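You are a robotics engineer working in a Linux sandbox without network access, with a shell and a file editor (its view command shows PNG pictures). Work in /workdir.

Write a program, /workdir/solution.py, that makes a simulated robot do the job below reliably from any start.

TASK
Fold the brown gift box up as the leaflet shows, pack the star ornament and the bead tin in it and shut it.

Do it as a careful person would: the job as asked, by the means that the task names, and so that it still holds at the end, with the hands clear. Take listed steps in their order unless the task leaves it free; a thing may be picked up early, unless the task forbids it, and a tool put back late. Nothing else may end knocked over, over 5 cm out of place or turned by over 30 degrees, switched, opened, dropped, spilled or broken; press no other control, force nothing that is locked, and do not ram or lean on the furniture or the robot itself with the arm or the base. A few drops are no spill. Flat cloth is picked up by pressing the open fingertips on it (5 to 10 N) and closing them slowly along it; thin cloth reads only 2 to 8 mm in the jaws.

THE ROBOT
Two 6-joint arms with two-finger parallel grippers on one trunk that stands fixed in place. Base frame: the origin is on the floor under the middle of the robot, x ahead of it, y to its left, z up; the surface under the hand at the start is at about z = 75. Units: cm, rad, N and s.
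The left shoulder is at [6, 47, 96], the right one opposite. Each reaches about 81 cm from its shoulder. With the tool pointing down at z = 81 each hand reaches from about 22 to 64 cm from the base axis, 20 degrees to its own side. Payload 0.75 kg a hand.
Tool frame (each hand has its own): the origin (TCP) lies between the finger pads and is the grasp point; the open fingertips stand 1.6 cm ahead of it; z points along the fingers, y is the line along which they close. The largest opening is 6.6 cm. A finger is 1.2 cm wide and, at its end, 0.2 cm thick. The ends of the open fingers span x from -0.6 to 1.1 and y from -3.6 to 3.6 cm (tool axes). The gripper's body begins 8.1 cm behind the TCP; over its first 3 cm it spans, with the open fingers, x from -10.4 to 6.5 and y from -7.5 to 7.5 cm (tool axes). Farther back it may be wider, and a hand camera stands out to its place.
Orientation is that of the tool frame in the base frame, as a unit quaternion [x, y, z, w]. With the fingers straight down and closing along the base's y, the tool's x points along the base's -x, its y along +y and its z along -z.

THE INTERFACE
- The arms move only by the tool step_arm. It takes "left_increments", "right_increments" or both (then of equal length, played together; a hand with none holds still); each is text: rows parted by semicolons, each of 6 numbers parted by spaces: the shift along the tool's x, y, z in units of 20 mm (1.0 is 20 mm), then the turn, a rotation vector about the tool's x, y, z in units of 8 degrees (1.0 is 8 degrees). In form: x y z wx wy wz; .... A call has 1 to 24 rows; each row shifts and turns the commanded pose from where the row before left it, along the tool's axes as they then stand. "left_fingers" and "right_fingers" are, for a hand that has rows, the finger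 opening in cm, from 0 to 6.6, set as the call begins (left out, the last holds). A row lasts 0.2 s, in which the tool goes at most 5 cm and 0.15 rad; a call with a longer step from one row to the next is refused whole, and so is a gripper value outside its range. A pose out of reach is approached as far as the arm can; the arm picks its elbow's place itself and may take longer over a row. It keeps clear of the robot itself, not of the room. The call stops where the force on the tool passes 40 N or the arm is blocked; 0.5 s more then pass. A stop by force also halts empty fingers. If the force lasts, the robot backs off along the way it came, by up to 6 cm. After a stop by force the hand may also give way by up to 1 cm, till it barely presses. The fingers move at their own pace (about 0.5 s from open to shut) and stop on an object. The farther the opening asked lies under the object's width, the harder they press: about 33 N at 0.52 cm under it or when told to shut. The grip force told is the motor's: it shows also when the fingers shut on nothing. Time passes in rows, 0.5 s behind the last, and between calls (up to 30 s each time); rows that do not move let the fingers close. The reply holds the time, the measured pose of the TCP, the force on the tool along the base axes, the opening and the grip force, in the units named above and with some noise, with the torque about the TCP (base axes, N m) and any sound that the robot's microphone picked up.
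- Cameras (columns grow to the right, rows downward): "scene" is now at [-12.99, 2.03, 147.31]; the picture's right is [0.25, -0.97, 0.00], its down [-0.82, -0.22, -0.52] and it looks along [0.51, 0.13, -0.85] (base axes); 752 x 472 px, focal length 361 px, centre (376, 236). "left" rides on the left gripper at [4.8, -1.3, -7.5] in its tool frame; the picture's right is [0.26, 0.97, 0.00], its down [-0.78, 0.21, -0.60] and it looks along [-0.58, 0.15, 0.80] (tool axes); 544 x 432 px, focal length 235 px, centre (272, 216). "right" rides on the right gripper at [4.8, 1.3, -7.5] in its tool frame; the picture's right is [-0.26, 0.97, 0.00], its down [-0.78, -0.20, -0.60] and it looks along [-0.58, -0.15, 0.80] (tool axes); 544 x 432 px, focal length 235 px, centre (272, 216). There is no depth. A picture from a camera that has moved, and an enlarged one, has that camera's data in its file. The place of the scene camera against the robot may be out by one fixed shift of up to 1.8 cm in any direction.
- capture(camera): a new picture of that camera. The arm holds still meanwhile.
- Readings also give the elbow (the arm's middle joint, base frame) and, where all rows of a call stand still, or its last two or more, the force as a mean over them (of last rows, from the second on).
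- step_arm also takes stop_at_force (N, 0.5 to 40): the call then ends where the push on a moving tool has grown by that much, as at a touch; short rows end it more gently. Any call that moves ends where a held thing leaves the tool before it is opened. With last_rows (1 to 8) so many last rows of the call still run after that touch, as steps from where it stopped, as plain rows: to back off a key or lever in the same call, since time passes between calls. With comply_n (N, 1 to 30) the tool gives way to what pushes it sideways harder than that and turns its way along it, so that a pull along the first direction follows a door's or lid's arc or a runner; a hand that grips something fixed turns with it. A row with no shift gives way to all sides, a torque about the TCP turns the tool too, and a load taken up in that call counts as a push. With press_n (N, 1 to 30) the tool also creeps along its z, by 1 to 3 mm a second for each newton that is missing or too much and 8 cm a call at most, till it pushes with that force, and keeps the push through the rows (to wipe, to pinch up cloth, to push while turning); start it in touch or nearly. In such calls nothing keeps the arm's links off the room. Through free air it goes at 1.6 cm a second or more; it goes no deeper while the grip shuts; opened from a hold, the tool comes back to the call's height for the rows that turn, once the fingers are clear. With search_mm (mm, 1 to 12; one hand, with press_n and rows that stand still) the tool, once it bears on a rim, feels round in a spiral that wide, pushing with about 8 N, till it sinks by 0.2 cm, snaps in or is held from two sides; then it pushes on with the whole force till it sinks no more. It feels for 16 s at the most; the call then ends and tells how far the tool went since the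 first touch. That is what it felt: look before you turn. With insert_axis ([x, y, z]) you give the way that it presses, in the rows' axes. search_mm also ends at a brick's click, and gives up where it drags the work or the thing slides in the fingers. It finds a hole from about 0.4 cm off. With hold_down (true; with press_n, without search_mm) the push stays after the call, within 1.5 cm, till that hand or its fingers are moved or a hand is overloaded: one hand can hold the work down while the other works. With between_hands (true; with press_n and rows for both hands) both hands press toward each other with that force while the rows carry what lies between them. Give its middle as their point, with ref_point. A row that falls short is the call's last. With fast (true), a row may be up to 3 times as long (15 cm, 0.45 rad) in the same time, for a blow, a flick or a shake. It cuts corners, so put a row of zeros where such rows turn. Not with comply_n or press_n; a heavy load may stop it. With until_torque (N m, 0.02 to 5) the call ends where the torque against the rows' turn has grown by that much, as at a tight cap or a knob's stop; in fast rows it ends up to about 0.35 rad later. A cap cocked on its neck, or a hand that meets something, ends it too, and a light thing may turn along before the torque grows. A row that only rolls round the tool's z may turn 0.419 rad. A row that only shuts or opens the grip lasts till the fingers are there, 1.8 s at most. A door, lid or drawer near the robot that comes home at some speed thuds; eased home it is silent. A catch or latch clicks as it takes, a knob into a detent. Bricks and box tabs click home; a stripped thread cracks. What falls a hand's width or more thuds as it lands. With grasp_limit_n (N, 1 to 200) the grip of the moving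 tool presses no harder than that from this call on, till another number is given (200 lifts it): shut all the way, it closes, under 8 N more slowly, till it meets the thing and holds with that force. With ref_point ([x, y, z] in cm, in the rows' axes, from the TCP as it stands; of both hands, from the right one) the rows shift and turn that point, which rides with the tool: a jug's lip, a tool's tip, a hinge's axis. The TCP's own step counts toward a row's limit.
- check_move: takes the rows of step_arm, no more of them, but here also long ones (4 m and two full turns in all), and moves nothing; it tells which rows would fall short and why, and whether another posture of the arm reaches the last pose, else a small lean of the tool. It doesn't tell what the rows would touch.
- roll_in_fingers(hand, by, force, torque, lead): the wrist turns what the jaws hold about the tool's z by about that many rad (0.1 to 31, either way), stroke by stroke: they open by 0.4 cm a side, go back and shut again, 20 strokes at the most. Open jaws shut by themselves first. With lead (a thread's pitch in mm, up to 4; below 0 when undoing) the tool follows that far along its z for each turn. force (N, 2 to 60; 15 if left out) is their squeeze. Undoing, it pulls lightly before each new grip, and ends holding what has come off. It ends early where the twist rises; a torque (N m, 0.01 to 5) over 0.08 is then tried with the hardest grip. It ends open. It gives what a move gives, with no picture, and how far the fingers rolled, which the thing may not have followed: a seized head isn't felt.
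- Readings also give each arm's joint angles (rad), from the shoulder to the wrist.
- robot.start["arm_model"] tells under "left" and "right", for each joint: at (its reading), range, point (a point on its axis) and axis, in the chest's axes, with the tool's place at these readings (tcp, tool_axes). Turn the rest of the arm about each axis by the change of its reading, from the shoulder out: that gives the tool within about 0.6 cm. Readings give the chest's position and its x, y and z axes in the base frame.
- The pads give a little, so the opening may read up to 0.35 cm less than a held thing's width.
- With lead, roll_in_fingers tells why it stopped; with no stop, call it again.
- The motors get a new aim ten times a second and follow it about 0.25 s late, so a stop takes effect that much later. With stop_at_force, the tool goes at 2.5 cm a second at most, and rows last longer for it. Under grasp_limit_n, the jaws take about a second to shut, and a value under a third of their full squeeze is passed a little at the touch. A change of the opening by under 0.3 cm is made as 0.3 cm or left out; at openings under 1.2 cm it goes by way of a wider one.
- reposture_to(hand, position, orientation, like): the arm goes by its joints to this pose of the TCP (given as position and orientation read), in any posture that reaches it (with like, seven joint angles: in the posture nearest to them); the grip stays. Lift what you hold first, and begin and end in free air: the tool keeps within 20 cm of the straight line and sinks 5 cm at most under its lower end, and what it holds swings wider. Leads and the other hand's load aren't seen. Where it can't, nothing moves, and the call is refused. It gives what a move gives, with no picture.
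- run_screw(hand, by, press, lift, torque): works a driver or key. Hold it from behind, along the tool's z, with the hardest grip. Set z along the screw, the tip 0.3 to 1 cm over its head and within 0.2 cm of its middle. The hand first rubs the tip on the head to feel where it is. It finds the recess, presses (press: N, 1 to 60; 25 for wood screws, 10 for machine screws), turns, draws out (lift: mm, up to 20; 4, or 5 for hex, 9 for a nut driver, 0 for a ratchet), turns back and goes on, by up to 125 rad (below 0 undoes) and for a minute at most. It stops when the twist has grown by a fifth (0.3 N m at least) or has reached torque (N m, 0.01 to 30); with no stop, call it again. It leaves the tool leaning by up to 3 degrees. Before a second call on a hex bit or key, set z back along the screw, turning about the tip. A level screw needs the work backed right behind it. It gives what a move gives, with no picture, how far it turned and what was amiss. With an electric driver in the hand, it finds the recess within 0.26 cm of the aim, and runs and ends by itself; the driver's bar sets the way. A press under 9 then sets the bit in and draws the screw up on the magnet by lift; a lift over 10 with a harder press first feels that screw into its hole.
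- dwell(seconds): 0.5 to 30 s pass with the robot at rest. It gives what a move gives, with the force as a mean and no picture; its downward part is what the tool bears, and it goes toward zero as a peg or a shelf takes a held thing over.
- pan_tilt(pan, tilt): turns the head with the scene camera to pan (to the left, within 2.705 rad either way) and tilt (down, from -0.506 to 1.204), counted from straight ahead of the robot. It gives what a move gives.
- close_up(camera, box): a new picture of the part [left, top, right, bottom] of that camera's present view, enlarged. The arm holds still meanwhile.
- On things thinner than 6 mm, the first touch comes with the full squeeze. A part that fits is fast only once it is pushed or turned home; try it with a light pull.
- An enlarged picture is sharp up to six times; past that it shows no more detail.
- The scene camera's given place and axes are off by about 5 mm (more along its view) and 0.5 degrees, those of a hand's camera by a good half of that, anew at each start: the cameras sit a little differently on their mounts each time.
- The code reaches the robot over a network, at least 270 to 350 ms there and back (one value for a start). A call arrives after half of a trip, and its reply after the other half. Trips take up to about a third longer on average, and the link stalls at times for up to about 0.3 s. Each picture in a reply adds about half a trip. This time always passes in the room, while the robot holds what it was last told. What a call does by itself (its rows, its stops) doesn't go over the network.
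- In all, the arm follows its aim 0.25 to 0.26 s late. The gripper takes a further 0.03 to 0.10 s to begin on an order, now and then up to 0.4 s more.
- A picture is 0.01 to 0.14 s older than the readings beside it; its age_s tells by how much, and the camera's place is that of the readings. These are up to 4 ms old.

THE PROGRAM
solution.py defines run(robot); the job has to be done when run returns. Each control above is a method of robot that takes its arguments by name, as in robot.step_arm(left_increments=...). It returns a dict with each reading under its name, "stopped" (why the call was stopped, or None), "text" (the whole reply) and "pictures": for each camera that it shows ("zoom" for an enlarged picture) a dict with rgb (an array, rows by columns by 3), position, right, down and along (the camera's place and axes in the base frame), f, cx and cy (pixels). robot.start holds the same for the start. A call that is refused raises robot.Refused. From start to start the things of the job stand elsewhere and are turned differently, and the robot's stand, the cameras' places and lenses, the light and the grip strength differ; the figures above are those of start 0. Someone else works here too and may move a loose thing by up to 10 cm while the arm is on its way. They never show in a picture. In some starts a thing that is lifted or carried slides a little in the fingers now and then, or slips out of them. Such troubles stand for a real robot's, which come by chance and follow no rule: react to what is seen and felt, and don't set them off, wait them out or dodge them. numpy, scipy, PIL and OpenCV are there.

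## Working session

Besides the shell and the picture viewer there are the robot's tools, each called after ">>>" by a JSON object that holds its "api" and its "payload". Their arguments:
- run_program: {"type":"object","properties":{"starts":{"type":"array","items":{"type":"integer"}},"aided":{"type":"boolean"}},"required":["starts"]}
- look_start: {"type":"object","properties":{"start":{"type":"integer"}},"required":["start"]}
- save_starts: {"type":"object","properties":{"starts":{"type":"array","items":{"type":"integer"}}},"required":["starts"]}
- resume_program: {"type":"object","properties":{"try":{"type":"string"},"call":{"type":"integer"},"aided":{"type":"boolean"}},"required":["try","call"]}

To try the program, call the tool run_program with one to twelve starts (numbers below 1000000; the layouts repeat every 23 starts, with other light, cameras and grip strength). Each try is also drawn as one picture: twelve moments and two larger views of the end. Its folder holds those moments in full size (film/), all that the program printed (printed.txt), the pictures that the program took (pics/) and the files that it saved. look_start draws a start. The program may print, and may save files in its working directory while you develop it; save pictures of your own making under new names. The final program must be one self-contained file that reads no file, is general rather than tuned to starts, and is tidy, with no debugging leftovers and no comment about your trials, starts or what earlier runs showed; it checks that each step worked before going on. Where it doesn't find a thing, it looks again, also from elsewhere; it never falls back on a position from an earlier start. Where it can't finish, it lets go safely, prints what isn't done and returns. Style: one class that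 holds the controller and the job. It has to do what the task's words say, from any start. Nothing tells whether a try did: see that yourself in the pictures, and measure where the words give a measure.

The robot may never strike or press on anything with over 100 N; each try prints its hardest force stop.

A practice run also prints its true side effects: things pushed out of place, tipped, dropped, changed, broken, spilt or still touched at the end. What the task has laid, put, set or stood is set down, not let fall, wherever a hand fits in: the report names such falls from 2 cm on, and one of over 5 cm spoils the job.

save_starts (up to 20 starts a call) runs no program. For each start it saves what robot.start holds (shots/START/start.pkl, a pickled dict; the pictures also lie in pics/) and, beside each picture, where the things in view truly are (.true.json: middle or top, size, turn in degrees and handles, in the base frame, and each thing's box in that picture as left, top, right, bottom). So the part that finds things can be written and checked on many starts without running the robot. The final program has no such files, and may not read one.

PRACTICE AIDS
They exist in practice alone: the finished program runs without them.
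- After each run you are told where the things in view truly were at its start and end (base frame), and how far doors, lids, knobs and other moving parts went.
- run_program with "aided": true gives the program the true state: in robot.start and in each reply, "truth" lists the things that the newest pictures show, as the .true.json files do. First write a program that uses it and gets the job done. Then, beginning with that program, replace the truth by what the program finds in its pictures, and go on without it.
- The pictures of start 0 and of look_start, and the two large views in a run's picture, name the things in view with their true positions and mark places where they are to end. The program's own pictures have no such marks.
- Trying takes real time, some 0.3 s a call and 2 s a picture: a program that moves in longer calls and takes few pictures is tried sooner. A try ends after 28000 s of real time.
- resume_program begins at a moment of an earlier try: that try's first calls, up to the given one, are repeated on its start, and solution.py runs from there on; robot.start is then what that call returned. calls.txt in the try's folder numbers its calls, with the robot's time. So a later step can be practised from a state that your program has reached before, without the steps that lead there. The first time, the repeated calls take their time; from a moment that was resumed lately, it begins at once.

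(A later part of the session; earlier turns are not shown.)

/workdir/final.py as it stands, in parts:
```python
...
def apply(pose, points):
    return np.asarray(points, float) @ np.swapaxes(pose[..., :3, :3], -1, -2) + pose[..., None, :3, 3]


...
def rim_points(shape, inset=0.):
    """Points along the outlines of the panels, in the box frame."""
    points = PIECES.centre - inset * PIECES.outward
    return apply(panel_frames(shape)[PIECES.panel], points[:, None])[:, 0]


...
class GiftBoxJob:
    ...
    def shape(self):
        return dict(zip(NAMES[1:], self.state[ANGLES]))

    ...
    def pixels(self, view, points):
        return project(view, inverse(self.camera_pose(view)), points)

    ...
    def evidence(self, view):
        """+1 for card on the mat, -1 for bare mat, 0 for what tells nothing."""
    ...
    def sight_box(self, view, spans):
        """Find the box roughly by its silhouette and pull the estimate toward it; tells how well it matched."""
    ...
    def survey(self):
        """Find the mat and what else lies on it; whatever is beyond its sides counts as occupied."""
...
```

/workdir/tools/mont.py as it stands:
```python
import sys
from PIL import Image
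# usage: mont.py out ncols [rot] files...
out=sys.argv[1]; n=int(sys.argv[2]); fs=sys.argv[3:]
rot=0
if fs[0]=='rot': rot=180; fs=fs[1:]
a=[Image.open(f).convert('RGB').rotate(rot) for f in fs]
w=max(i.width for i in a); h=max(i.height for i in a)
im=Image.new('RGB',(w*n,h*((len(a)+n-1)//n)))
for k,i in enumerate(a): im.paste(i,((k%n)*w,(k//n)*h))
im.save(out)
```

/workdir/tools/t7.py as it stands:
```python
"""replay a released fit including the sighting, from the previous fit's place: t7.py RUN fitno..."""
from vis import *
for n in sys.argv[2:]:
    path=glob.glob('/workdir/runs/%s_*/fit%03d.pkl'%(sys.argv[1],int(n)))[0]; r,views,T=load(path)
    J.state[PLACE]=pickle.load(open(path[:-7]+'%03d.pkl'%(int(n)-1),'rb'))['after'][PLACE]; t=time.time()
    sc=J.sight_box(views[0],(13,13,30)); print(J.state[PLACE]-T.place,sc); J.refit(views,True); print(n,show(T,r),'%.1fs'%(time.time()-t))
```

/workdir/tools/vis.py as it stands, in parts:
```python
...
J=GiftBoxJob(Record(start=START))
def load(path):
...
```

```bash
cd /workdir; grep -v -E "move |peek" runs/070_start5/log.txt | cut -c1-200 | grep -v GOAL
```

```text
[5 10s] fit 1 s 0s true [45.4 -0.1 -8. ] perr [ 1.2 -1.3 -0.3]  | 
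[8 17s] fit 2 l 0s true [45.4 -0.1 -8. ] perr [ 0.1 -1.2  0.4]  | 
[11 27s] fit 3 r 0s true [45.4 -0.1 -8. ] perr [ 0.  -0.1 -1. ]  | 
[12 32s] BEGIN pinch right side [45.4 -0.2 -9. ] cost 1.3 ['right -6 -15 0']
[15 67s] fit 4 rs 0s true [45.4 -0.1 -8. ] perr [ 0.3 -0.4 -0. ]  | 
[23 89s] fit 5 sr 0s true [45.3  0.  -8. ] perr [ 0.3 -0.3 -0.2]  | Rs=24(-1)
[23 89s] BEGIN pinch right side [45.6 -0.3 -8.2] cost 2.5 ['right -6 -15 0']
[27 96s] fit 6 rs 0s true [45.3  0.  -8. ] perr [ 0.4 -0.2 -0.2]  | 
[36 115s] haul right [45.7 -0.2 -8.2] -> [36.5  1.5 -0. ]
[40 131s] haul right [36.5  1.5 -0. ] -> [36.5  1.5 -0. ]
[44 138s] fit 7 sr 0s true [36.3  2.  -1. ] perr [ 0.3 -0.1  0.8]  | Rs=80(-1)
[44 138s] BEGIN pinch left side [36.6  1.9 -0.2] cost 0.9 ['left -6 -7.5 0']
[47 145s] fit 8 ls 0s true [36.3  2.  -1. ] perr [-0.3  0.1  1.2]  | 
[59 174s] fit 9 sl 0s true [36.6  2.4  2. ] perr [-0.3  0.1  0.4]  | Ls=11(-2)
[59 174s] BEGIN pinch left side [36.3  2.5  2.4] cost 0.6 ['left -6 0 0']
[63 181s] fit 10 ls 0s true [36.6  2.4  2. ] perr [-0.3  0.1  0.4]  | 
[74 208s] fit 11 sl 0s true [36.3  2.5  4. ] perr [-0.3  0.2  0.6]  | Ls=27(-2)
[74 208s] BEGIN pinch left side [36.   2.7  4.6] cost 1.1 ['left -6 0 0']
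[78 215s] fit 12 ls 0s true [36.3  2.5  4. ] perr [-0.3  0.1  0.6]  | 
[84 231s] haul left [36.   2.6  4.6] -> [42.5  3.  37.5]
[88 247s] haul left [42.5  3.  37.5] -> [42.5  3.  37.5]
[92 255s] fit 13 sl 0s true [43.4  2.7 37. ] perr [-0.3  0.1  0.5]  | Ls=78(+1)
[92 255s] BEGIN ear right back ear [43.1  2.8 37.5] cost 0.4 ['right 0 180', 'left 4 17 4 45 90 180']
[95 260s] fit 14 ls 0s true [43.4  2.7 37. ] perr [-0.2  0.1  0.2]  | 
[99 270s] fit 15 r 0s true [43.4  2.7 37. ] perr [-0.1  0.3  0.3]  | 
[117 310s] fit 16 slr 1s true [43.2  2.6 36. ] perr [-0.1  0.3  1. ]  | Rb=87(+2)
[121 319s] fit 17 rs 0s true [43.2  2.6 36. ] perr [-0.1  0.3  1.1]  | 
[128 332s] haul right [43.1  2.9 37.1] -> [34.5  3.   0. ]
[132 340s] fit 18 sr 0s true [34.8  2.8  0. ] perr [-0.2  0.2  0.4]  | 
[132 340s] BEGIN ear left back ear [34.6  3.   0.4] cost 0.9 ['right 6 180', 'left -4 17 4 90 135 180']
[135 345s] fit 19 ls 0s true [34.8  2.8  0. ] perr [-0.2  0.2  0.2]  | 
[141 356s] fit 20 r 0s true [34.8  2.8  0. ] perr [-0.1  0.2  0.1]  | 
[157 395s] fit 21 slr 0s true [34.6  2.8 -1. ] perr [-0.1  0.3  0.8]  | Rw=1(+3) Lb=85(+1)
[157 395s] BEGIN pinch inner [34.5  3.1 -0.2] cost 0.1 ['left 0 0 0']
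[160 400s] fit 22 ls 0s true [34.6  2.8 -1. ] perr [-0.1  0.3  0.9]  | 
[168 422s] fit 23 sl 0s true [34.6  2.9 -1. ] perr [-0.1  0.2  0.9]  | inner=12(+5) Rw=1(+3)
[168 422s] BEGIN pinch inner [34.5  3.1 -0.1] cost 0.1 ['left 0 0 0']
[171 426s] fit 24 ls 0s true [34.6  2.9 -1. ] perr [-0.1  0.2  0.9]  | 
[179 449s] fit 25 sl 0s true [34.6  2.3 -1. ] perr [0.  0.2 0.7]  | inner=25(+2) Rw=1(+3)
[179 449s] BEGIN ear right front ear [34.6  2.5 -0.3] cost 0.5 ['left 0 0', 'right 4 -22 4 180 45 0']
[182 455s] fit 26 rs 0s true [34.6  2.3 -1. ] perr [0.  0.2 0.7]  | Rw=1(+3)
[188 467s] fit 27 l 0s true [34.6  2.3 -1. ] perr [-0.   0.1  0.8]  | Rw=1(+3)
[203 504s] fit 28 slr 0s true [34.5  2.2 -1. ] perr [-0.   0.2  0.9]  | Rf=87(-0) Rw=1(+3)
[203 504s] BEGIN ear left front ear [34.5  2.4 -0.1] cost 0.4 ['left 0 0', 'right 4 -22 4 180 45 0']
[206 510s] fit 29 rs 0s true [34.5  2.2 -1. ] perr [-0.   0.2  0.9]  | Rw=1(+3)
[211 520s] fit 30 l 0s true [34.5  2.2 -1. ] perr [-0.   0.3  0.7]  | Rw=1(+3)
[228 558s] fit 31 slr 0s true [34.7  2.1 -1. ] perr [-0.1  0.2  0.5]  | Rw=1(+3) Lf=87(-0)
[229 558s] BEGIN curl [34.6  2.3 -0.5] cost 1.3 ['left 0 0 0']
[233 567s] fit 32 ls 0s true [34.7  2.1 -1. ] perr [-0.1  0.2  0.4]  | 
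[240 580s] haul left [34.6  2.3 -0.6] -> [ 38.5   3.  -15. ]
[243 588s] fit 33 r 0s true [ 38.2   2.6 -15. ] perr [ 0.1  0.4 -0.1]  | front=-0(+0) top=13(+6) inner=92(-5)
[257 616s] fit 34 slr 3s true [ 38.1   2.5 -15. ] perr [-0.1  0.3  0.5]  | front=24(-1) top=6(-2) inner=50(+4) Rw=1(+4) Lb=85(+4)
[257 616s] BEGIN push [ 38.    2.8 -14.5] cost 1.5 ['left 0 0 0', 'right 0 -4 4 270 45 0']
[260 625s] fit 35 rs 0s true [ 38.1   2.5 -15. ] perr [-0.1  0.3  0.6]  | Rw=1(+3) Lb=85(+4)
[267 638s] fit 36 l 0s true [ 38.1   2.6 -15. ] perr [-0.1  0.4  1. ]  | Ls=79(+3) Lb=85(+4)
[280 665s] fit 37 slr 0s true [ 38.    2.5 -15. ] perr [0.  0.3 0.7]  | front=50(-0) Rw=1(+4) Lb=85(+4)
[280 665s] BEGIN roll [ 38.    2.8 -14.3] cost 2.4 ['left 5 0 0', 'right 10 180', 'right -6 7.5 34 225 90 0']
[284 673s] fit 38 rs 0s true [ 38.    2.5 -15. ] perr [0.  0.3 0.5]  | Rw=1(+4) Lb=85(+5)
[293 690s] fit 39 l 0s true [ 38.1   2.5 -15. ] perr [-0.   0.4  1. ]  | Rs=92(-2) Ls=91(+2) Lb=85(+4)
[312 725s] fit 40 r 0s true [ 38.2   2.5 -15. ] perr [-0.2  0.6  0.7] TILT1 | front=90(+2) top=58(-3) inner=121(-1) Rs=92(-2) Rf=90(-3) Ls=91(+1) Lf=90(-4) Lb=85(+4)
[320 737s] TEXT heard: click, click
[328 756s] fit 41 slr 5s true [ 38.2   2.6 -15. ] perr [-0.   0.2  0.5]  | front=90(-1) top=93(-4) inner=86(+4) Rs=91(-0) Rf=90(-3) Rw=1(+5) Ls=91(+1) Lb=85(+4)
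[332 769s] fit 42 ls 0s true [ 38.2   2.6 -15. ] perr [-0.   0.2  0.4]  | Lb=85(+5)
[338 782s] haul left [ 38.2   2.8 -14.6] -> [40.5  3.  37.5]
[342 790s] fit 43 sl 0s true [40.7  2.8 37. ] perr [0.  0.3 0.6]  | inner=88(+3) Rw=1(+3) Lb=85(+4)
[342 790s] BEGIN back [40.7  3.1 37.6] cost 2.3 ['right 3 20 180', 'left 0 20 0']
[345 796s] fit 44 ls 0s true [40.7  2.8 37. ] perr [0.  0.3 0.6]  | inner=88(+4)
[371 858s] fit 45 slr 5s true [40.8  2.4 37. ] perr [0.  0.3 0.6]  | back=40(+1) lid=10(-2) flap=1(-0) Rw=1(+3)
[375 871s] fit 46 ls 0s true [40.8  2.4 37. ] perr [-0.   0.3  0.6]  | inner=93(+4) Rw=1(+3)
[379 882s] haul left [40.8  2.7 37.6] -> [ 38.5   6.  -22.5]
[383 889s] fit 47 sl 0s true [ 38.6   5.8 -23. ] perr [-0.1  0.3  0.5]  | 
[383 889s] BEGIN wing right wing [ 38.5   6.1 -22.5] cost 0.1 ['right 24 0', 'left 0 0 0']
[386 894s] fit 48 ls 0s true [ 38.6   5.8 -23. ] perr [-0.   0.4  0.4]  | 
[394 909s] fit 49 r 0s true [ 38.6   5.8 -23. ] perr [-0.1  0.2  0.2]  | 
[410 946s] fit 50 slr 2s true [ 38.5   5.8 -23. ] perr [-0.   0.4  0.8]  | flap=1(+1) Rw=91(-2)
[410 946s] BEGIN wing left wing [ 38.5   6.2 -22.2] cost 0.1 ['right 24 180', 'left 0 0 0']
[413 954s] fit 51 ls 0s true [ 38.5   5.8 -23. ] perr [-0.   0.4  0.8]  | 
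[419 964s] fit 52 r 0s true [ 38.6   6.1 -23. ] perr [-0.   0.1  0.6]  | 
[435 1002s] fit 53 slr 2s true [ 38.6   6.2 -23. ] perr [-0.   0.3  0.2]  | flap=-2(+1) Lf=90(+5) Lw=90(+2)
[439 1012s] fit 54 ls 0s true [ 38.6   6.2 -23. ] perr [0.  0.3 0.2]  | Lf=90(+5)
[444 1023s] haul left [ 38.6   6.5 -22.8] -> [38.5 -6.  22.5]
[449 1032s] fit 55 sl 0s true [38.2 -6.1 22. ] perr [0.1 0.3 0.5]  | Lf=90(+5)
[449 1032s] BEGIN flap [38.3 -5.8 22.5] cost 1.1 ['right 4 0 180', 'left 0 10 0']
[452 1039s] fit 56 ls 0s true [38.2 -6.1 22. ] perr [0.1 0.3 0.5]  | inner=99(+9) Lf=90(+6)
[457 1048s] fit 57 r 0s true [38.1 -6.  22. ] perr [0.1 0.1 0.9]  | inner=100(+8)
[478 1090s] fit 58 slr 5s true [38.2 -6.1 23. ] perr [0.1 0.3 0.2]  | inner=101(+8) back=41(-1) lid=11(+0) flap=68(+2) Rb=87(+3)
[480 1090s] thing 1 star ornament scene (array([ 35.2,  29.3, -39. ]), np.float64(75.6), 0.93) ([35.3, 29.1, 76.4], -75.0, 0)
[484 1104s] fit 59 ls 0s true [38.2 -6.1 23. ] perr [0.1 0.3 0.1]  | inner=101(+9)
[491 1118s] haul left [38.3 -5.8 23.1] -> [40.5  6.   7.5]
[495 1125s] fit 60 sl 0s true [40.5  5.3  7. ] perr [-0.   0.3  0.7]  | 
[495 1125s] BEGIN seat star ornament [40.5  5.6  7.7] cost 0.1 ['left 0 0 330 0']
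[498 1129s] fit 61 ls 0s true [40.5  5.3  7. ] perr [-0.1  0.3  0.7]  | 
[498 1129s] thing 2 star ornament left (array([ 35.1,  29.4, -41. ]), np.float64(75.6), 0.99) ([35.3, 29.1, 76.4], -75.0, 0)
[502 1133s] thing 3 star ornament left (array([ 35. ,  29.6, -38. ]), np.float64(75.6), 0.81) ([35.3, 29.1, 76.4], -75.0, 0)
[515 1154s] thing 4 star ornament left (array([37.4,  5.1, 43.7]), 75.3, 1.0) ([37.4, 4.7, 76.1], -64.0, 0)
[518 1160s] fit 62 sl 0s true [40.5  5.3  7. ] perr [-0.1  0.3  0.7]  | Rw=91(-3) Lw=90(+3)
[520 1160s] thing 5 bead tin scene (array([44.3, 30.2,  0. ]), np.float64(75.6), 0.85) ([44.5, 30.0, 76.4], -85.0, 0)
[520 1160s] BEGIN seat bead tin [40.4  5.6  7.7] cost 0.1 ['left 0 0 330 0']
[523 1166s] fit 63 ls 0s true [40.5  5.3  7. ] perr [-0.1  0.3  0.7]  | 
[523 1166s] thing 6 bead tin left (array([44.3, 30.4,  0. ]), np.float64(75.6), 1.0) ([44.5, 30.0, 76.4], -85.0, 0)
[527 1171s] thing 7 bead tin left (array([44.3, 30.4,  0. ]), np.float64(75.6), 1.0) ([44.5, 30.0, 76.4], -85.0, 0)
[542 1194s] thing 8 bead tin left (array([43.5,  6.3,  7.7]), 75.3, 1.0) ([43.5, 5.8, 76.1], -107.0, 0)
[545 1200s] fit 64 sl 0s true [40.7  5.4  7. ] perr [-0.   0.3  0.5]  | Rw=91(-3) Lw=90(+3)
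[545 1200s] BEGIN shut [40.7  5.7  7.5] cost 1.8 ['right 20 0', 'left 0 0 -60 0', 'left 0 0']
[548 1206s] fit 65 ls 0s true [40.7  5.4  7. ] perr [-0.   0.4  0.6]  | Lw=90(+3)
[562 1232s] fit 66 r 0s true [40.6  5.5  7. ] perr [0.  0.3 0.6]  | Lw=90(+3)
[571 1251s] fit 67 l 1s true [40.6  5.5  7. ] perr [0.  0.5 1.2]  | back=90(-102) lid=68(-80) Lb=90(-4) Lw=90(+3)
[572 1257s] TROUBLE shut the lid a wing has caught on a side @ ['shut', 'tuck_flap']
[580 1270s] fit 68 s 2s true [40.5  7.2  8. ] perr [-0.1  0.3  0.4]  | flap=66(+4)
[580 1270s] BEGIN shut [40.4  7.5  8.4] cost 0.3 ['right 0 0', 'left 0 0 -60 0', 'left 0 0']
[583 1278s] fit 69 ls 0s true [40.5  7.2  8. ] perr [-0.1  0.3  0.5]  | flap=66(+3)
[597 1303s] fit 70 r 0s true [40.4  7.3  8. ] perr [-0.   0.3  0.5]  | flap=66(+3)
[605 1319s] fit 71 l 2s true [40.4  7.4  8. ] perr [-0.1  0.4  0.5]  | back=90(+1) lid=66(-0) Lb=90(-3)
[626 1358s] fit 72 slr 5s true [40.6  7.5  8. ] perr [-0.   0.2  0.2]  | inner=87(+30) back=87(+0) lid=89(+0) flap=90(+4) Lb=89(-6)
[626 1358s] END real 856
```

```bash
cd /workdir; grep -v -E "move |peek" runs/070_start8/log.txt | cut -c1-170 | grep -v GOAL | grep -v -E "\| $" | grep -v -E "fit [0-9]+ (ls|rs|l|r) "; tail -22 runs/070_start5/log.txt | cut -c1-220
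```

```text
[14 35s] BEGIN pinch right side [48.3 -3.1 -1.2] cost 1.7 ['right -6 -22.5 0']
[28 97s] fit 5 sr 0s true [48.5 -3.  -1. ] perr [-0.4  0.   0.3]  | Rs=0(-1)
[28 97s] BEGIN pinch right side [48.1 -3.  -0.7] cost 1.7 ['right -6 -22.5 0']
[42 130s] fit 7 sr 0s true [48.3 -2.6 -1. ] perr [-0.5  0.   0. ]  | Rs=15(-2)
[42 130s] BEGIN pinch right side [47.8 -2.6 -1. ] cost 1.7 ['right -6 -22.5 0']
[56 162s] fit 9 sr 0s true [48.7 -2.4 -2. ] perr [-0.5  0.1  0.4]  | Rs=30(-0)
[56 162s] BEGIN pinch right side [48.2 -2.3 -1.6] cost 3.2 ['right -6 -22.5 0']
[69 188s] haul right [48.3 -2.3 -1.7] -> [ 45.5  -3.5 -37.5]
[73 204s] haul right [ 45.5  -3.5 -37.5] -> [ 45.5  -3.5 -37.5]
[77 212s] fit 11 sr 0s true [ 46.3  -3.6 -37. ] perr [-0.6  0.1 -0.2]  | Rs=80(-1) Rw=0(+3)
[77 212s] BEGIN pinch left side [ 45.7  -3.5 -37.2] cost 0.5 ['right 6 0 180']
[91 244s] fit 13 sr 1s true [ 46.2  -3.6 -37. ] perr [-0.6  0.1 -0.3]  | Rw=0(+4) Ls=20(-2)
[91 244s] BEGIN pinch left side [ 45.6  -3.5 -37.3] cost 0.5 ['right 6 0 180']
[103 276s] fit 15 sr 0s true [ 46.1  -3.6 -38. ] perr [-0.6  0.1  0.4]  | Rw=0(+4) Ls=34(+0)
[103 276s] BEGIN pinch left side [ 45.5  -3.5 -37.6] cost 1.1 ['right 6 0 180']
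[115 300s] haul right [ 45.5  -3.5 -37.6] -> [ 45.5  -3.5 -37.5]
[119 316s] haul right [ 45.5  -3.5 -37.5] -> [ 45.5  -3.5 -37.5]
[123 324s] fit 17 sr 0s true [ 46.2  -3.4 -38. ] perr [-0.7  0.   0.5]  | Rw=0(+3) Ls=79(+1)
[123 324s] BEGIN ear right back ear [ 45.5  -3.4 -37.5] cost 0.7 ['right 0 0', 'left -4 17 4 180 0 0']
[151 384s] fit 20 slr 0s true [ 46.2  -3.4 -37. ] perr [-0.4 -0.2 -0.4]  | Rb=87(+0) Rw=0(+3)
[151 384s] BEGIN ear left back ear [ 45.8  -3.6 -37.4] cost 0.9 ['right 0 180', 'left -4 17 4 180 135 0']
[180 447s] fit 23 slr 0s true [ 46.1  -3.4 -37. ] perr [-0.4 -0.1 -0.2]  | Rw=0(+4) Lb=87(+1)
[180 447s] BEGIN pinch inner [ 45.7  -3.5 -37.2] cost 1.3 ['left -1.2 -22.5 0']
[192 477s] fit 25 sl 0s true [ 46.1  -3.4 -37. ] perr [-0.4 -0.1 -0.1]  | inner=11(+7) Rw=0(+5)
[192 477s] BEGIN pinch inner [ 45.7  -3.5 -37.1] cost 1.3 ['left -1.2 -22.5 0']
[206 509s] fit 27 sl 0s true [ 46.1  -3.5 -37. ] perr [-0.4 -0.2 -0.2]  | inner=26(+7) Rw=0(+5)
[207 509s] BEGIN ear right front ear [ 45.7  -3.7 -37.2] cost 0.6 ['left 0 0', 'right -4 -22 4 90 90 0']
[232 567s] fit 30 slr 0s true [ 46.2  -3.7 -38. ] perr [-0.4 -0.2  0.6]  | Rf=87(+0) Rw=0(+4)
[241 587s] haul left [ 45.9  -3.8 -37.7] -> [35.5 -2.   0. ]
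[245 596s] fit 32 sl 0s true [36.1 -1.8  0. ] perr [-0.2 -0.1  0.2]  | Rw=0(+3)
[245 596s] BEGIN ear left front ear [35.9 -1.9  0.2] cost 0.6 ['left 0 0', 'right -4 -15 4 0 45 0']
[269 650s] fit 35 slr 0s true [36.2 -1.9  0. ] perr [-0.2 -0.  -0.2]  | Lf=86(-0)
[280 671s] haul right [36.  -1.9 -0. ] -> [ 43.5  -3.5 -22.5]
[284 678s] BEGIN curl [ 43.2  -3.5 -22.3] cost 0.9 ['left 0 0 0']
[294 698s] haul left [ 43.2  -3.5 -22.4] -> [37.5 -2.   7.5]
[311 734s] fit 40 slr 3s true [38.  -2.1  8. ] perr [-0.2 -0.   0.1]  | front=26(-1) top=7(-3) inner=47(+4) Rw=0(+3)
[311 734s] BEGIN push [37.8 -2.1  8.1] cost 1.6 ['left 0 0 0', 'right 0 -4 4 90 45 0']
[333 782s] fit 43 slr 0s true [38.  -2.1  8. ] perr [-0.2 -0.1  0.1]  | front=48(+0) Rw=0(+3)
[333 782s] BEGIN roll [37.8 -2.2  8.1] cost 2.0 ['left 5 10 0', 'right 0 180', 'right -6 7.5 20 180 90 0']
[371 854s] TEXT heard: click, click
[382 877s] fit 47 slr 6s true [38.6 -1.6  7. ] perr [-0.2 -0.1  0.3]  | front=90(-1) top=92(-5) inner=87(+5) Rs=90(-0) Rf=90(-4) Rw=0(+3) Ls=90(+1) Lf=90(-4)
[382 877s] BEGIN back [38.4 -1.7  7.3] cost 2.7 ['right 3 30 180', 'left 0 20 0']
[413 954s] fit 49 slr 5s true [38.4 -1.6  7. ] perr [-0.2  0.  -0.1]  | back=43(+1) lid=24(-1) flap=-0(+1) Rf=90(-4) Lf=90(-4)
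[413 954s] BEGIN wing right wing [38.2 -1.6  6.9] cost 1.3 ['right 14 180', 'left 0 0 0']
[438 1015s] fit 52 slr 2s true [38.5 -1.2  7. ] perr [-0.2  0.  -0.4]  | flap=-7(+0) Rf=90(-4) Rw=87(-1) Lf=90(-4)
[438 1015s] BEGIN wing right wing [38.3 -1.2  6.6] cost 1.3 ['right 14 180', 'left 0 0 0']
[463 1071s] fit 55 slr 2s true [38.6 -1.   6. ] perr [-0.2  0.1  0.2]  | flap=-7(+0) Rf=90(-4) Rw=88(-1) Lf=90(-4)
[463 1071s] BEGIN wing left wing [38.4 -0.9  6.2] cost 0.8 ['right 19 180', 'left 0 0 0']
[490 1133s] fit 58 slr 2s true [38.7 -0.7  6. ] perr [-0.1  0.  -0.4]  | flap=-3(-0) Rf=90(-4) Rw=88(-3) Lf=90(-4) Lw=88(+2)
[490 1133s] BEGIN flap [38.6 -0.7  5.6] cost 2.4 ['right 2 16 180', 'left 4 10 0']
[522 1196s] fit 61 slr 5s true [38.7 -0.8  6. ] perr [-0.2  0.  -0. ]  | back=37(-1) lid=23(+1) flap=64(+1) Rf=90(-4) Lf=90(-4) Lw=88(+3)
[524 1196s] thing 1 star ornament scene (array([36., 23., 29.]), np.float64(75.6), 0.99) ([36.1, 23.2, 76.4], -79.0, 0)
[524 1196s] BEGIN seat star ornament [38.5 -0.8  6. ] cost 0.2 ['left 0 0 0 0']
[527 1207s] thing 2 star ornament left (array([36.2, 23.4, 29. ]), np.float64(75.6), 1.0) ([36.1, 23.2, 76.4], -79.0, 0)
[529 1209s] thing 3 star ornament left (array([36.4, 23.1, 29. ]), np.float64(75.6), 0.81) ([36.1, 23.2, 76.4], -79.0, 0)
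[546 1236s] thing 4 star ornament left (array([35.1, -1.1,  6. ]), 75.3, 1.0) ([35.3, -1.3, 76.1], -28.0, 0)
[549 1243s] fit 63 sl 0s true [38.7 -0.8  6. ] perr [-0.2 -0.  -0. ]  | Rf=90(-4) Rw=88(-3) Lw=88(+3)
[551 1243s] thing 5 bead tin scene (array([45.1, 23.3,  0. ]), np.float64(75.6), 0.88) ([45.3, 23.5, 76.4], -89.0, 0)
[551 1243s] BEGIN seat bead tin [38.5 -0.8  6. ] cost 0.6 ['left 0 -10 330 0']
[554 1249s] thing 6 bead tin left (array([45. , 23.5,  0. ]), np.float64(75.6), 0.97) ([45.3, 23.5, 76.4], -89.0, 0)
[557 1253s] thing 7 bead tin left (array([45. , 23.5,  0. ]), np.float64(75.6), 0.98) ([45.3, 23.5, 76.4], -89.0, 0)
[572 1278s] thing 8 bead tin left (array([42. , -0.7,  6. ]), 75.3, 1.0) ([42.3, -0.7, 76.1], -72.0, 0)
[575 1284s] fit 65 sl 0s true [38.7 -0.8  6. ] perr [-0.2 -0.  -0. ]  | Rw=88(-3) Lw=88(+3)
[575 1284s] BEGIN shut [38.5 -0.8  6. ] cost 2.0 ['right 30 0', 'left 0 0 -60 0', 'left 0 0']
[618 1372s] fit 69 slr 5s true [38.8 -0.6  7. ] perr [-0.2  0.1 -0.1]  | back=87(-0) lid=89(+1) flap=90(-17) Rb=89(-3) Lw=88(+3)
[618 1372s] END real 832
[597 1303s] fit 70 r 0s true [40.4  7.3  8. ] perr [-0.   0.3  0.5]  | flap=66(+3)
[599 1306s]   move l op 0.00 tip [0.09 7.71 5.35] miss [ 0.   0.2 -0.2] F [ 1 -1 13] r op 5.40 tip [  0.2  -15.14  13.97] miss [ 0.2 -0.   0. ] F [4 1 0]
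[600 1306s]   move l op 0.00 tip [0.09 7.72 5.35] miss [ 0.   0.2 -0.2] F [ 0 -3 13] r op 5.40 tip [  0.04 -15.08  13.98] miss [0. 0. 0.] F [ 4  2 -2]
[601 1312s]   move l op 0.00 tip [0.1  7.74 5.35] miss [ 0.1  0.2 -0.2] F [ 0 -1 13] r op 5.40 tip [-0.44 -6.58  4.66] miss [-0.4  0.1 -0.5] F [-2 -5  2]
[602 1313s]   move l op 0.00 tip [0.1  7.74 5.35] miss [ 0.1  0.2 -0.2] F [ 0 -1 13] r op 5.40 tip [-0.41 -6.56  4.71] miss [-0.4  0.1 -0.4] F [ 0 -1  2]
[603 1315s]   move l op 0.00 tip [ 0.29 11.12  8.78] miss [ 0.3 -0.2  0.2] F [ 3 -2 -2] r op 5.40 tip [-0.36 -6.51  4.7 ] miss [-0.4  0.1 -0.4] F [-2 -2  2]
[605 1319s] fit 71 l 2s true [40.4  7.4  8. ] perr [-0.1  0.4  0.5]  | back=90(+1) lid=66(-0) Lb=90(-3)
[607 1323s]   move r op 5.40 tip [-0.34 -6.7   4.68] miss [-0.3  0.1 -0.4] F [ 0 -1  3] l op 3.38 tip [-0.05  6.9  11.81] miss [-0.1  0.  -0.1] F [1 1 2]
[608 1324s]   move r op 5.44 tip [-0.33 -6.59  4.43] miss [-0.3  0.  -0.7] F [-4 -3  3] l op 3.38 tip [-0.02  6.27 11.11] miss [-0.   0.1 -0.1] F [-2  2  1]
[609 1325s]   move r op 5.40 tip [-0.34 -6.57  4.41] miss [-0.3  0.1 -0.7] F [-3 -3  2] l op 3.38 tip [-0.2   5.47 10.69] miss [-0.2 -0.2 -0. ] F [-3  2  2]
[610 1327s]   move r op 5.44 tip [-0.27 -6.57  4.4 ] miss [-0.3  0.1 -0.7] F [-2 -6  2] l op 3.46 tip [ 0.08  5.13 10.27] miss [ 0.1  0.1 -0.2] F [-4  8  3]
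[611 1328s]   move r op 5.44 tip [-0.25 -6.61  4.4 ] miss [-0.3  0.  -0.7] F [ 0 -5  2] l op 3.46 tip [0.1  5.43 9.3 ] miss [0.1 0.1 0. ] F [0 4 5]
[612 1330s]   move r op 5.40 tip [-0.25 -6.61  4.4 ] miss [-0.3  0.  -0.7] F [-1 -3  1] l op 3.42 tip [0.08 5.44 8.1 ] miss [ 0.1 -0.1 -0. ] F [1 2 2]
[613 1331s]   move r op 5.40 tip [-0.25 -6.6   4.4 ] miss [-0.3  0.  -0.7] F [-1 -4  0] l op 3.46 tip [0.02 5.42 7.22] miss [ 0.  -0.2  0. ] F [1 2 2]
[614 1332s]   move r op 5.40 tip [-0.26 -6.58  4.4 ] miss [-0.3  0.1 -0.7] F [ 1 -2  2] l op 3.42 tip [-0.03  5.52  6.58] miss [-0.  -0.1  0.1] F [-1  4  3]
[615 1335s]   move r op 5.40 tip [-0.33 -6.56  4.34] miss [-0.3  0.1 -0.8] F [2 1 1] l op 3.42 tip [-0.2   6.26  6.69] miss [-0.2  0.  -0.3] F [-2  3  1]
[616 1338s]   move r op 5.40 tip [-0.35 -6.59  4.29] miss [-0.4  0.  -0.8] F [1 0 1] l op 3.38 tip [-0.15  6.03  5.81] miss [-0.1 -0.4  0.8] F [-3  3 17]
[617 1340s]   move r op 5.40 tip [-0.4  -6.63  4.28] miss [-0.4  0.  -0.8] F [0 0 1] l op 3.38 tip [-0.13  6.03  5.81] miss [-0.1 -0.4  0.8] F [-2  3 16]
[618 1342s]   move r op 5.40 tip [-0.41 -6.64  4.25] miss [-0.4 -0.  -0.9] F [0 1 0] l op 3.38 tip [-0.14  6.04  5.81] miss [-0.1 -0.4  0.8] F [-4  4 17]
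[620 1348s]   move r op 5.40 tip [ -0.01 -14.93  13.91] miss [-0. -0. -0.] F [ 0  0 -2]
[626 1358s] fit 72 slr 5s true [40.6  7.5  8. ] perr [-0.   0.2  0.2]  | inner=87(+30) back=87(+0) lid=89(+0) flap=90(+4) Lb=89(-6)
[626 1358s] END real 856
```

```bash
cd /workdir; ls runs/070_start3 runs/070_start3/pics; cat runs/070_start3/pics/001_scene.json | head -c 700; echo; cat runs/070_start3/calls.txt | cut -c1-150; ls shots/3 shots/3/pics
```

```text
runs/070_start3:
calls.txt
film
film.png
log.txt
pics
printed.txt
solution.py

runs/070_start3/pics:
000_left.json
000_left.png
000_right.json
000_right.png
000_scene.json
000_scene.png
005_scene.json
005_scene.png
007_scene.json
007_scene.png
009_scene.json
009_scene.png
011_scene.json
011_scene.png

1 5.3 s step_arm
2 8.0 s step_arm
3 9.6 s pan_tilt
4 9.9 s capture
5 12.1 s pan_tilt
6 12.4 s capture
7 14.9 s pan_tilt
8 15.3 s capture
9 17.5 s pan_tilt
10 17.9 s capture
shots/3:
pics
start.pkl

shots/3/pics:
000_left.json
000_left.png
000_left.true.json
000_right.json
000_right.png
000_right.true.json
000_scene.json
000_scene.png
000_scene.true.jsoncat: runs/070_start3/pics/001_scene.json: No such file or directory
```

```bash
cd /workdir; cat > tools/t9.py <<'EOF'
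"""first look on a saved scene picture: t9.py png"""
from vis import *
import json
def pic(p):
    j=json.load(open(p[:-4]+'.json')); j=dict(j); j['rgb']=cv2.imread(p)[...,::-1]; return j
if __name__=='__main__':
    p=pic(sys.argv[1]); print({k:v for k,v in p.items() if k!='rgb'})
    J.call=lambda *a,**k:{'pictures':{'scene':p}}
    print(J.survey(),J.mat); v=J.head
    J.state[PLACE]=(*J.mat.mean(0),0); t=time.time()
    print(J.sight_box(v,(*np.ptp(J.mat,axis=0)/2-8,180)),J.state[PLACE],time.time()-t)
    e=J.evidence(v); im=np.vstack([p['rgb'][...,::-1],np.dstack([v.card,v.green,np.clip(e,0,1)])*255]).astype(np.uint8)
    for q in J.pixels(v,apply(J.box(),rim_points(J.shape()))): cv2.circle(im,tuple(q.astype(int)),1,(0,0,255),-1)
    cv2.imwrite('/workdir/m.png',im)
EOF
python tools/t9.py runs/070_start3/pics/005_scene.png
```

```text
{'position': [-12.27, -1.28, 147.88], 'right': [-0.1502, -0.9887, 0.0], 'down': [-0.8044, 0.1222, -0.5814], 'along': [0.5748, -0.0873, -0.8136], 'f': 307.3, 'cx': 376.0, 'cy': 236.0, 'age_s': 0.106}
True [[ 28.  -51.5]
 [ 75.5  14. ]]
0.40129883931312793 [ 42.1 -22.9  33.2] 0.36020326614379883
```

View /workdir/m.png

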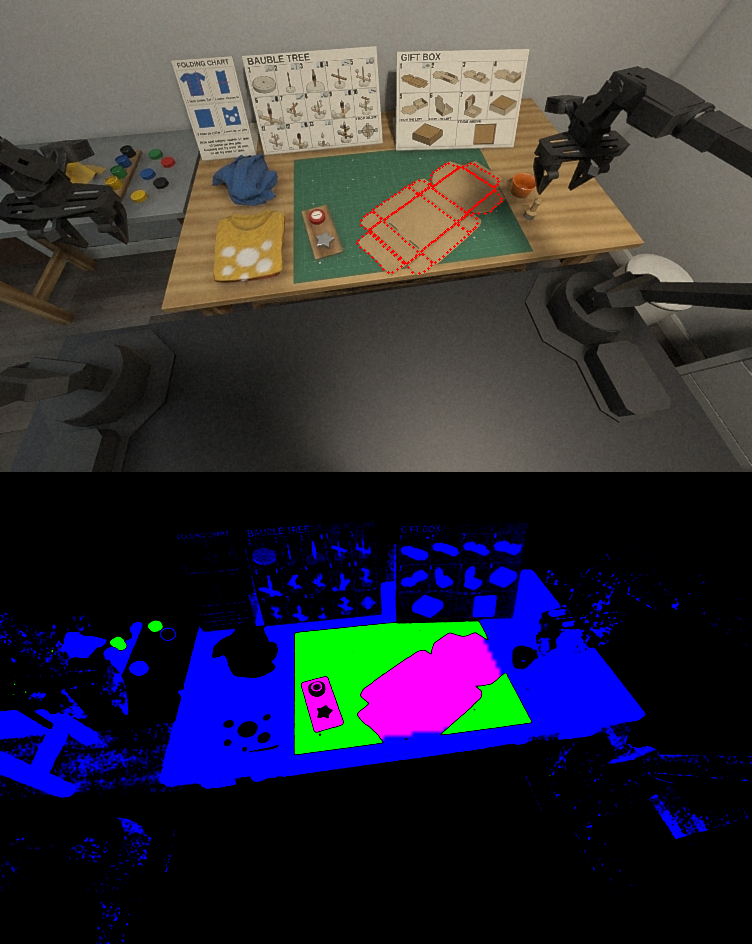

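```bash
cd /workdir; for s in 5 8; do awk '/BEGIN pinch/{p=1} /BEGIN ear/{p=0} p' runs/070_start$s/log.txt | grep -E "BEGIN|fit|F \[.*(1[0-9]|2[0-9])\]|miss \[[^]]* -?[0-9]\.[0-9] *\]" | grep -v -E "op [0-4]\.[0-9]+ tip.*F.* [0-9]\]$" | awk '!/move/ || /F \[.* (1[0-9]|2[0-9])\]/ || /-1\.[0-9]\]|-2\.[0-9]\]/' | cut -c1-130; done
```

```text
[12 32s] BEGIN pinch right side [45.4 -0.2 -9. ] cost 1.3 ['right -6 -15 0']
[15 67s] fit 4 rs 0s true [45.4 -0.1 -8. ] perr [ 0.3 -0.4 -0. ]  | 
[17 71s]   move r op 6.12 tip [-10.23  -6.22   0.08] miss [-0.  -0.2 -0.2] F [ 2  3 17]
[18 77s]   move r op 5.40 tip [-9.38 -6.22  1.99] miss [-0.2 -0.2 -0.4] F [-4 -7 23]
[23 89s] fit 5 sr 0s true [45.3  0.  -8. ] perr [ 0.3 -0.3 -0.2]  | Rs=24(-1)
[23 89s] BEGIN pinch right side [45.6 -0.3 -8.2] cost 2.5 ['right -6 -15 0']
[27 96s] fit 6 rs 0s true [45.3  0.  -8. ] perr [ 0.4 -0.2 -0.2]  | 
[37 119s]   move r op 0.22 tip [-5.13 -5.89  2.17] miss [0.  0.1 0. ] F [-1 -1 21]
[44 138s] fit 7 sr 0s true [36.3  2.  -1. ] perr [ 0.3 -0.1  0.8]  | Rs=80(-1)
[44 138s] BEGIN pinch left side [36.6  1.9 -0.2] cost 0.9 ['left -6 -7.5 0']
[47 145s] fit 8 ls 0s true [36.3  2.  -1. ] perr [-0.3  0.1  1.2]  | 
[52 153s]   move l op 6.12 tip [ 9.97  6.3  -0.32] miss [-0.2  0.3 -0.6] F [-1  0 17]
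[59 174s] fit 9 sl 0s true [36.6  2.4  2. ] perr [-0.3  0.1  0.4]  | Ls=11(-2)
[59 174s] BEGIN pinch left side [36.3  2.5  2.4] cost 0.6 ['left -6 0 0']
[63 181s] fit 10 ls 0s true [36.6  2.4  2. ] perr [-0.3  0.1  0.4]  | 
[68 195s]   move l op 4.57 tip [8.41 6.39 1.24] miss [-0.8  0.4 -1. ] F [ 1 -3 10]
[74 208s] fit 11 sl 0s true [36.3  2.5  4. ] perr [-0.3  0.2  0.6]  | Ls=27(-2)
[74 208s] BEGIN pinch left side [36.   2.7  4.6] cost 1.1 ['left -6 0 0']
[78 215s] fit 12 ls 0s true [36.3  2.5  4. ] perr [-0.3  0.1  0.6]  | 
[85 235s]   move l op 0.22 tip [5.16 6.03 1.51] miss [-0.3  0.  -0.4] F [ 0  1 16]
[92 255s] fit 13 sl 0s true [43.4  2.7 37. ] perr [-0.3  0.1  0.5]  | Ls=78(+1)
[157 395s] BEGIN pinch inner [34.5  3.1 -0.2] cost 0.1 ['left 0 0 0']
[160 400s] fit 22 ls 0s true [34.6  2.8 -1. ] perr [-0.1  0.3  0.9]  | 
[162 404s]   move l op 6.30 tip [-0.08 16.07 -0.07] miss [-0.1 -0.1 -0.3] F [ 1 -1 15]
[163 410s]   move l op 5.33 tip [-0.04 15.17  1.65] miss [-0.  -0.  -0.7] F [-2  5 23]
[168 422s] fit 23 sl 0s true [34.6  2.9 -1. ] perr [-0.1  0.2  0.9]  | inner=12(+5) Rw=1(+3)
[168 422s] BEGIN pinch inner [34.5  3.1 -0.1] cost 0.1 ['left 0 0 0']
[171 426s] fit 24 ls 0s true [34.6  2.9 -1. ] perr [-0.1  0.2  0.9]  | 
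[174 438s]   move l op 4.57 tip [-0.24 15.45  1.5 ] miss [-0.2  0.3 -0.7] F [-4  5 14]
[179 449s] fit 25 sl 0s true [34.6  2.3 -1. ] perr [0.  0.2 0.7]  | inner=25(+2) Rw=1(+3)
[14 35s] BEGIN pinch right side [48.3 -3.1 -1.2] cost 1.7 ['right -6 -22.5 0']
[17 70s] fit 4 rs 0s true [48.7 -3.2 -1. ] perr [-0.5 -0.   0.1]  | 
[22 78s]   move r op 6.14 tip [-10.47  -5.94   0.15] miss [-0.3  0.1 -0.2] F [ 3  4 15]
[28 97s] fit 5 sr 0s true [48.5 -3.  -1. ] perr [-0.4  0.   0.3]  | Rs=0(-1)
[28 97s] BEGIN pinch right side [48.1 -3.  -0.7] cost 1.7 ['right -6 -22.5 0']
[31 103s] fit 6 rs 0s true [48.5 -3.  -1. ] perr [-0.5  0.   0.3]  | 
[36 111s]   move r op 6.30 tip [-10.23  -6.24   0.14] miss [-0.  -0.2 -0.2] F [ 2  2 14]
[37 118s]   move r op 1.58 tip [-8.72 -6.69  0.7 ] miss [ 0.4 -0.7 -1.7] F [ 4  1 11]
[42 130s] fit 7 sr 0s true [48.3 -2.6 -1. ] perr [-0.5  0.   0. ]  | Rs=15(-2)
[42 130s] BEGIN pinch right side [47.8 -2.6 -1. ] cost 1.7 ['right -6 -22.5 0']
[45 137s] fit 8 rs 0s true [48.3 -2.6 -1. ] perr [-0.5  0.   0. ]  | 
[50 144s]   move r op 6.04 tip [-10.23  -6.25   0.13] miss [-0.1 -0.3 -0.3] F [-1  0 14]
[51 150s]   move r op 4.65 tip [-9.35 -6.25  1.72] miss [-0.2 -0.3 -0.6] F [-4 -4 18]
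[56 162s] fit 9 sr 0s true [48.7 -2.4 -2. ] perr [-0.5  0.1  0.4]  | Rs=30(-0)
[56 162s] BEGIN pinch right side [48.2 -2.3 -1.6] cost 3.2 ['right -6 -22.5 0']
[60 169s] fit 10 rs 0s true [48.7 -2.4 -2. ] perr [-0.4  0.1  0.3]  | 
[70 192s]   move r op 0.20 tip [-5.7  -6.06  1.92] miss [-0.2 -0.1  0. ] F [ 1 -2 19]
[77 212s] fit 11 sr 0s true [ 46.3  -3.6 -37. ] perr [-0.6  0.1 -0.2]  | Rs=80(-1) Rw=0(+3)
[77 212s] BEGIN pinch left side [ 45.7  -3.5 -37.2] cost 0.5 ['right 6 0 180']
[80 218s] fit 12 rs 0s true [ 46.3  -3.6 -37. ] perr [-0.6  0.1 -0.3]  | 
[85 226s]   move r op 6.07 tip [10.37 -6.23 -0.  ] miss [ 0.2 -0.2 -0.2] F [ 1 -1 18]
[86 232s]   move r op 4.98 tip [ 9.29 -6.25  1.79] miss [ 0.  -0.2 -0.5] F [ 0  0 22]
[91 244s] fit 13 sr 1s true [ 46.2  -3.6 -37. ] perr [-0.6  0.1 -0.3]  | Rw=0(+4) Ls=20(-2)
[91 244s] BEGIN pinch left side [ 45.6  -3.5 -37.3] cost 0.5 ['right 6 0 180']
[94 251s] fit 14 rs 0s true [ 46.2  -3.6 -37. ] perr [-0.6  0.1 -0.3]  | 
[97 257s]   move r op 6.04 tip [10.12 -6.07  0.07] miss [ 0.  -0.1 -0.1] F [ 1  4 14]
[98 263s]   move r op 4.32 tip [ 9.14 -6.2   1.65] miss [-0.1 -0.2 -0.5] F [ 0 -1 15]
[103 276s] fit 15 sr 0s true [ 46.1  -3.6 -38. ] perr [-0.6  0.1  0.4]  | Rw=0(+4) Ls=34(+0)
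[103 276s] BEGIN pinch left side [ 45.5  -3.5 -37.6] cost 1.1 ['right 6 0 180']
[107 283s] fit 16 rs 0s true [ 46.1  -3.6 -38. ] perr [-0.6  0.1  0.4]  | 
[116 303s]   move r op 0.20 tip [ 5.92 -5.93  1.56] miss [-0.   0.1  0. ] F [ 0 -4 19]
[123 324s] fit 17 sr 0s true [ 46.2  -3.4 -38. ] perr [-0.7  0.   0.5]  | Rw=0(+3) Ls=79(+1)
[180 447s] BEGIN pinch inner [ 45.7  -3.5 -37.2] cost 1.3 ['left -1.2 -22.5 0']
[183 453s] fit 24 ls 0s true [ 46.1  -3.4 -37. ] perr [-0.4 -0.1 -0.1]  | 
[186 459s]   move l op 6.30 tip [-1.37 16.14  0.27] miss [-0.2 -0.  -0.1] F [ 5  0 18]
[187 465s]   move l op 5.38 tip [-1.45 15.15  2.01] miss [-0.3  0.1 -0.5] F [-4  1 22]
[192 477s] fit 25 sl 0s true [ 46.1  -3.4 -37. ] perr [-0.4 -0.1 -0.1]  | inner=11(+7) Rw=0(+5)
[192 477s] BEGIN pinch inner [ 45.7  -3.5 -37.1] cost 1.3 ['left -1.2 -22.5 0']
[195 483s] fit 26 ls 0s true [ 46.1  -3.4 -37. ] perr [-0.4 -0.1 -0.1]  | 
[200 492s]   move l op 5.97 tip [-1.38 15.94  0.33] miss [-0.2 -0.1 -0.1] F [ 1  0 13]
[201 497s]   move l op 4.88 tip [-1.39 15.22  1.88] miss [-0.2  0.2 -0.5] F [-6  2 18]
[206 509s] fit 27 sl 0s true [ 46.1  -3.5 -37. ] perr [-0.4 -0.2 -0.2]  | inner=26(+7) Rw=0(+5)
```

```bash
cd /workdir; ls runs/070_start2/pics | grep png | head -20 | tr '\n' ' '; sed -n 38,52p runs/070_start2/calls.txt; ls runs/070_start2/film
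```

```text
000_left.png 000_right.png 000_scene.png 005_scene.png 006_zoom.png 007_scene.png 010_left.png 014_right.png 019_right.png 020_zoom.png 030_right.png 033_zoom.png 036_right.png 037_zoom.png 045_right.png 047_zoom.png 050_right.png 051_zoom.png 062_right.png 065_zoom.png 38 123.8 s close_up
39 125.8 s step_arm
40 126.9 s step_arm
41 128.1 s step_arm
42 129.2 s step_arm
43 131.3 s step_arm
44 136.8 s step_arm
45 140.2 s dwell
46 143.3 s step_arm
47 143.7 s capture
48 148.6 s step_arm
49 148.9 s close_up
50 149.6 s close_up
51 150.4 s capture
52 155.3 s step_arm
00_0s.png
01_12s.png
02_31s.png
03_84s.png
04_105s.png
05_131s.png
06_150s.png
07_177s.png
08_203s.png
09_233s.png
10_275s.png
11_316s.png
```

```bash
cd /workdir; R=runs/070_start2; ls $R/pics | grep png | sed -n 20,24p; python tools/mont.py m.png 3 $R/pics/030_right.png $R/pics/045_right.png $R/pics/050_right.png $R/pics/062_right.png $R/film/05_131s.png $R/film/06_150s.png; python -c "
import cv2; i=cv2.imread('/workdir/m.png'); print(i.shape); cv2.imwrite('/workdir/m.png',cv2.resize(i,None,fx=1400/i.shape[1],fy=1400/i.shape[1],interpolation=cv2.INTER_AREA))"
```

```text
065_zoom.png
066_zoom.png
067_scene.png
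069_right.png
070_zoom.png
(864, 1920, 3)
```

View /workdir/m.png

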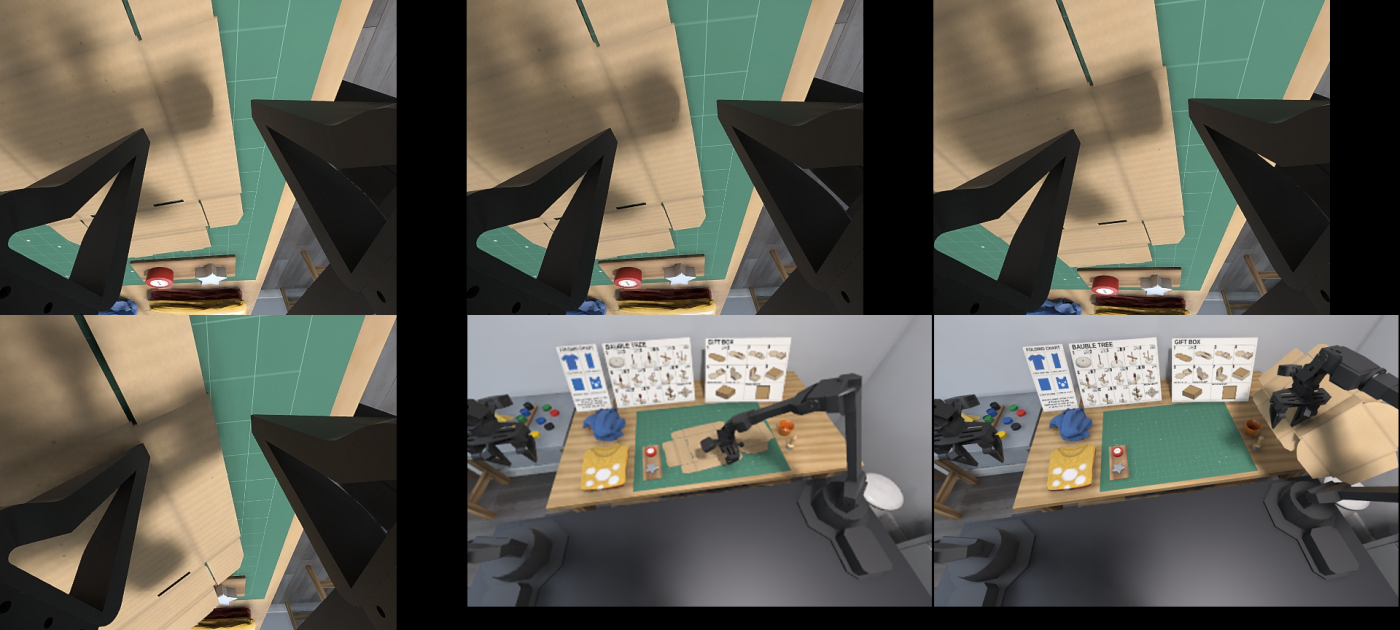

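```bash
cd /workdir; sed -i "s#glob.glob('/workdir/runs/%s_\*/fit%03d.pkl'#glob.glob('/workdir/runs/%s*/fit%03d.pkl'#" tools/vis.py tools/t7.py; cat > tools/t10.py <<'EOF'
"""sight scores over a run"""
from vis import *
for run in sys.argv[1:]:
    out=[]
    for path in sorted(glob.glob('/workdir/runs/%s*/fit*.pkl'%run))[3:]:
        r,views,T=load(path)
        for v in views:
            if v.camera=='scene': out.append('%d%s:%.2f'%(int(path[-7:-4]),'r' if r['released'] else '',J.sight_box(v,(13,13,30))))
    print(run,' '.join(out))
EOF
cd tools; python t10.py 070_start5 070_start8 070_start2; cd ..; python tools/vis.py 070_start5 67 71
```

```text
070_start5 4:0.72 5r:0.85 6:0.74 7r:0.74 8:0.73 9r:0.71 10:0.73 11r:0.66 12:0.74 13r:0.91 14:0.91 16r:0.92 17:0.62 18r:0.51 19:0.46 21r:0.47 22:0.43 23r:0.43 24:0.44 25r:0.43 26:0.45 28r:0.50 29:0.46 31r:0.50 32:0.52 34r:0.69 35:0.69 37r:0.68 38:0.61 41r:0.62 42:0.68 43r:0.92 44:0.88 45r:0.90 46:0.72 47r:0.79 48:0.78 50r:0.85 51:0.89 53r:0.93 54:0.89 55r:0.72 56:0.65 58r:0.91 59:0.60 60r:0.86 61:0.88 62r:0.89 63:0.89 64r:0.87 65:0.83 68r:0.86 69:0.81 72r:0.87
070_start8 4:0.78 5r:0.89 6:0.77 7r:0.89 8:0.77 9r:0.87 10:0.65 11r:0.73 12:0.73 13r:0.72 14:0.75 15r:0.73 16:0.75 17r:0.72 18:0.78 20r:0.79 21:0.77 23r:0.77 24:0.74 25r:0.73 26:0.74 27r:0.74 28:0.65 30r:0.79 31:0.59 32r:0.80 33:0.71 35r:0.78 36:0.49 37r:0.77 38:0.77 40r:0.84 41:0.73 43r:0.84 44:0.77 47r:0.95 48:0.80 49r:0.77 50:0.80 52r:0.81 53:0.83 55r:0.84 56:0.83 58r:0.86 59:0.85 61r:0.85 62:0.85 63r:0.84 64:0.85 65r:0.84 66:0.78 69r:0.88
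070_start2 4:0.76 5r:0.90 6:0.75 7r:0.89 8:0.78 9r:0.02 10r:0.05 11r:0.06 12:0.05 13r:0.07 14r:0.06 15r:0.10 16r:0.11 17r:0.11 18r:0.11 19r:0.11 20r:0.11 21r:0.11 22r:0.11
67 [0.1 0.6 1.4] back=90(-102) lid=68(-80) Lb=90(-4) Lw=90(+3) 1.1s
71 [-0.1  0.4  0.5] back=90(+1) lid=66(-0) Lb=90(-3) 1.1s
```

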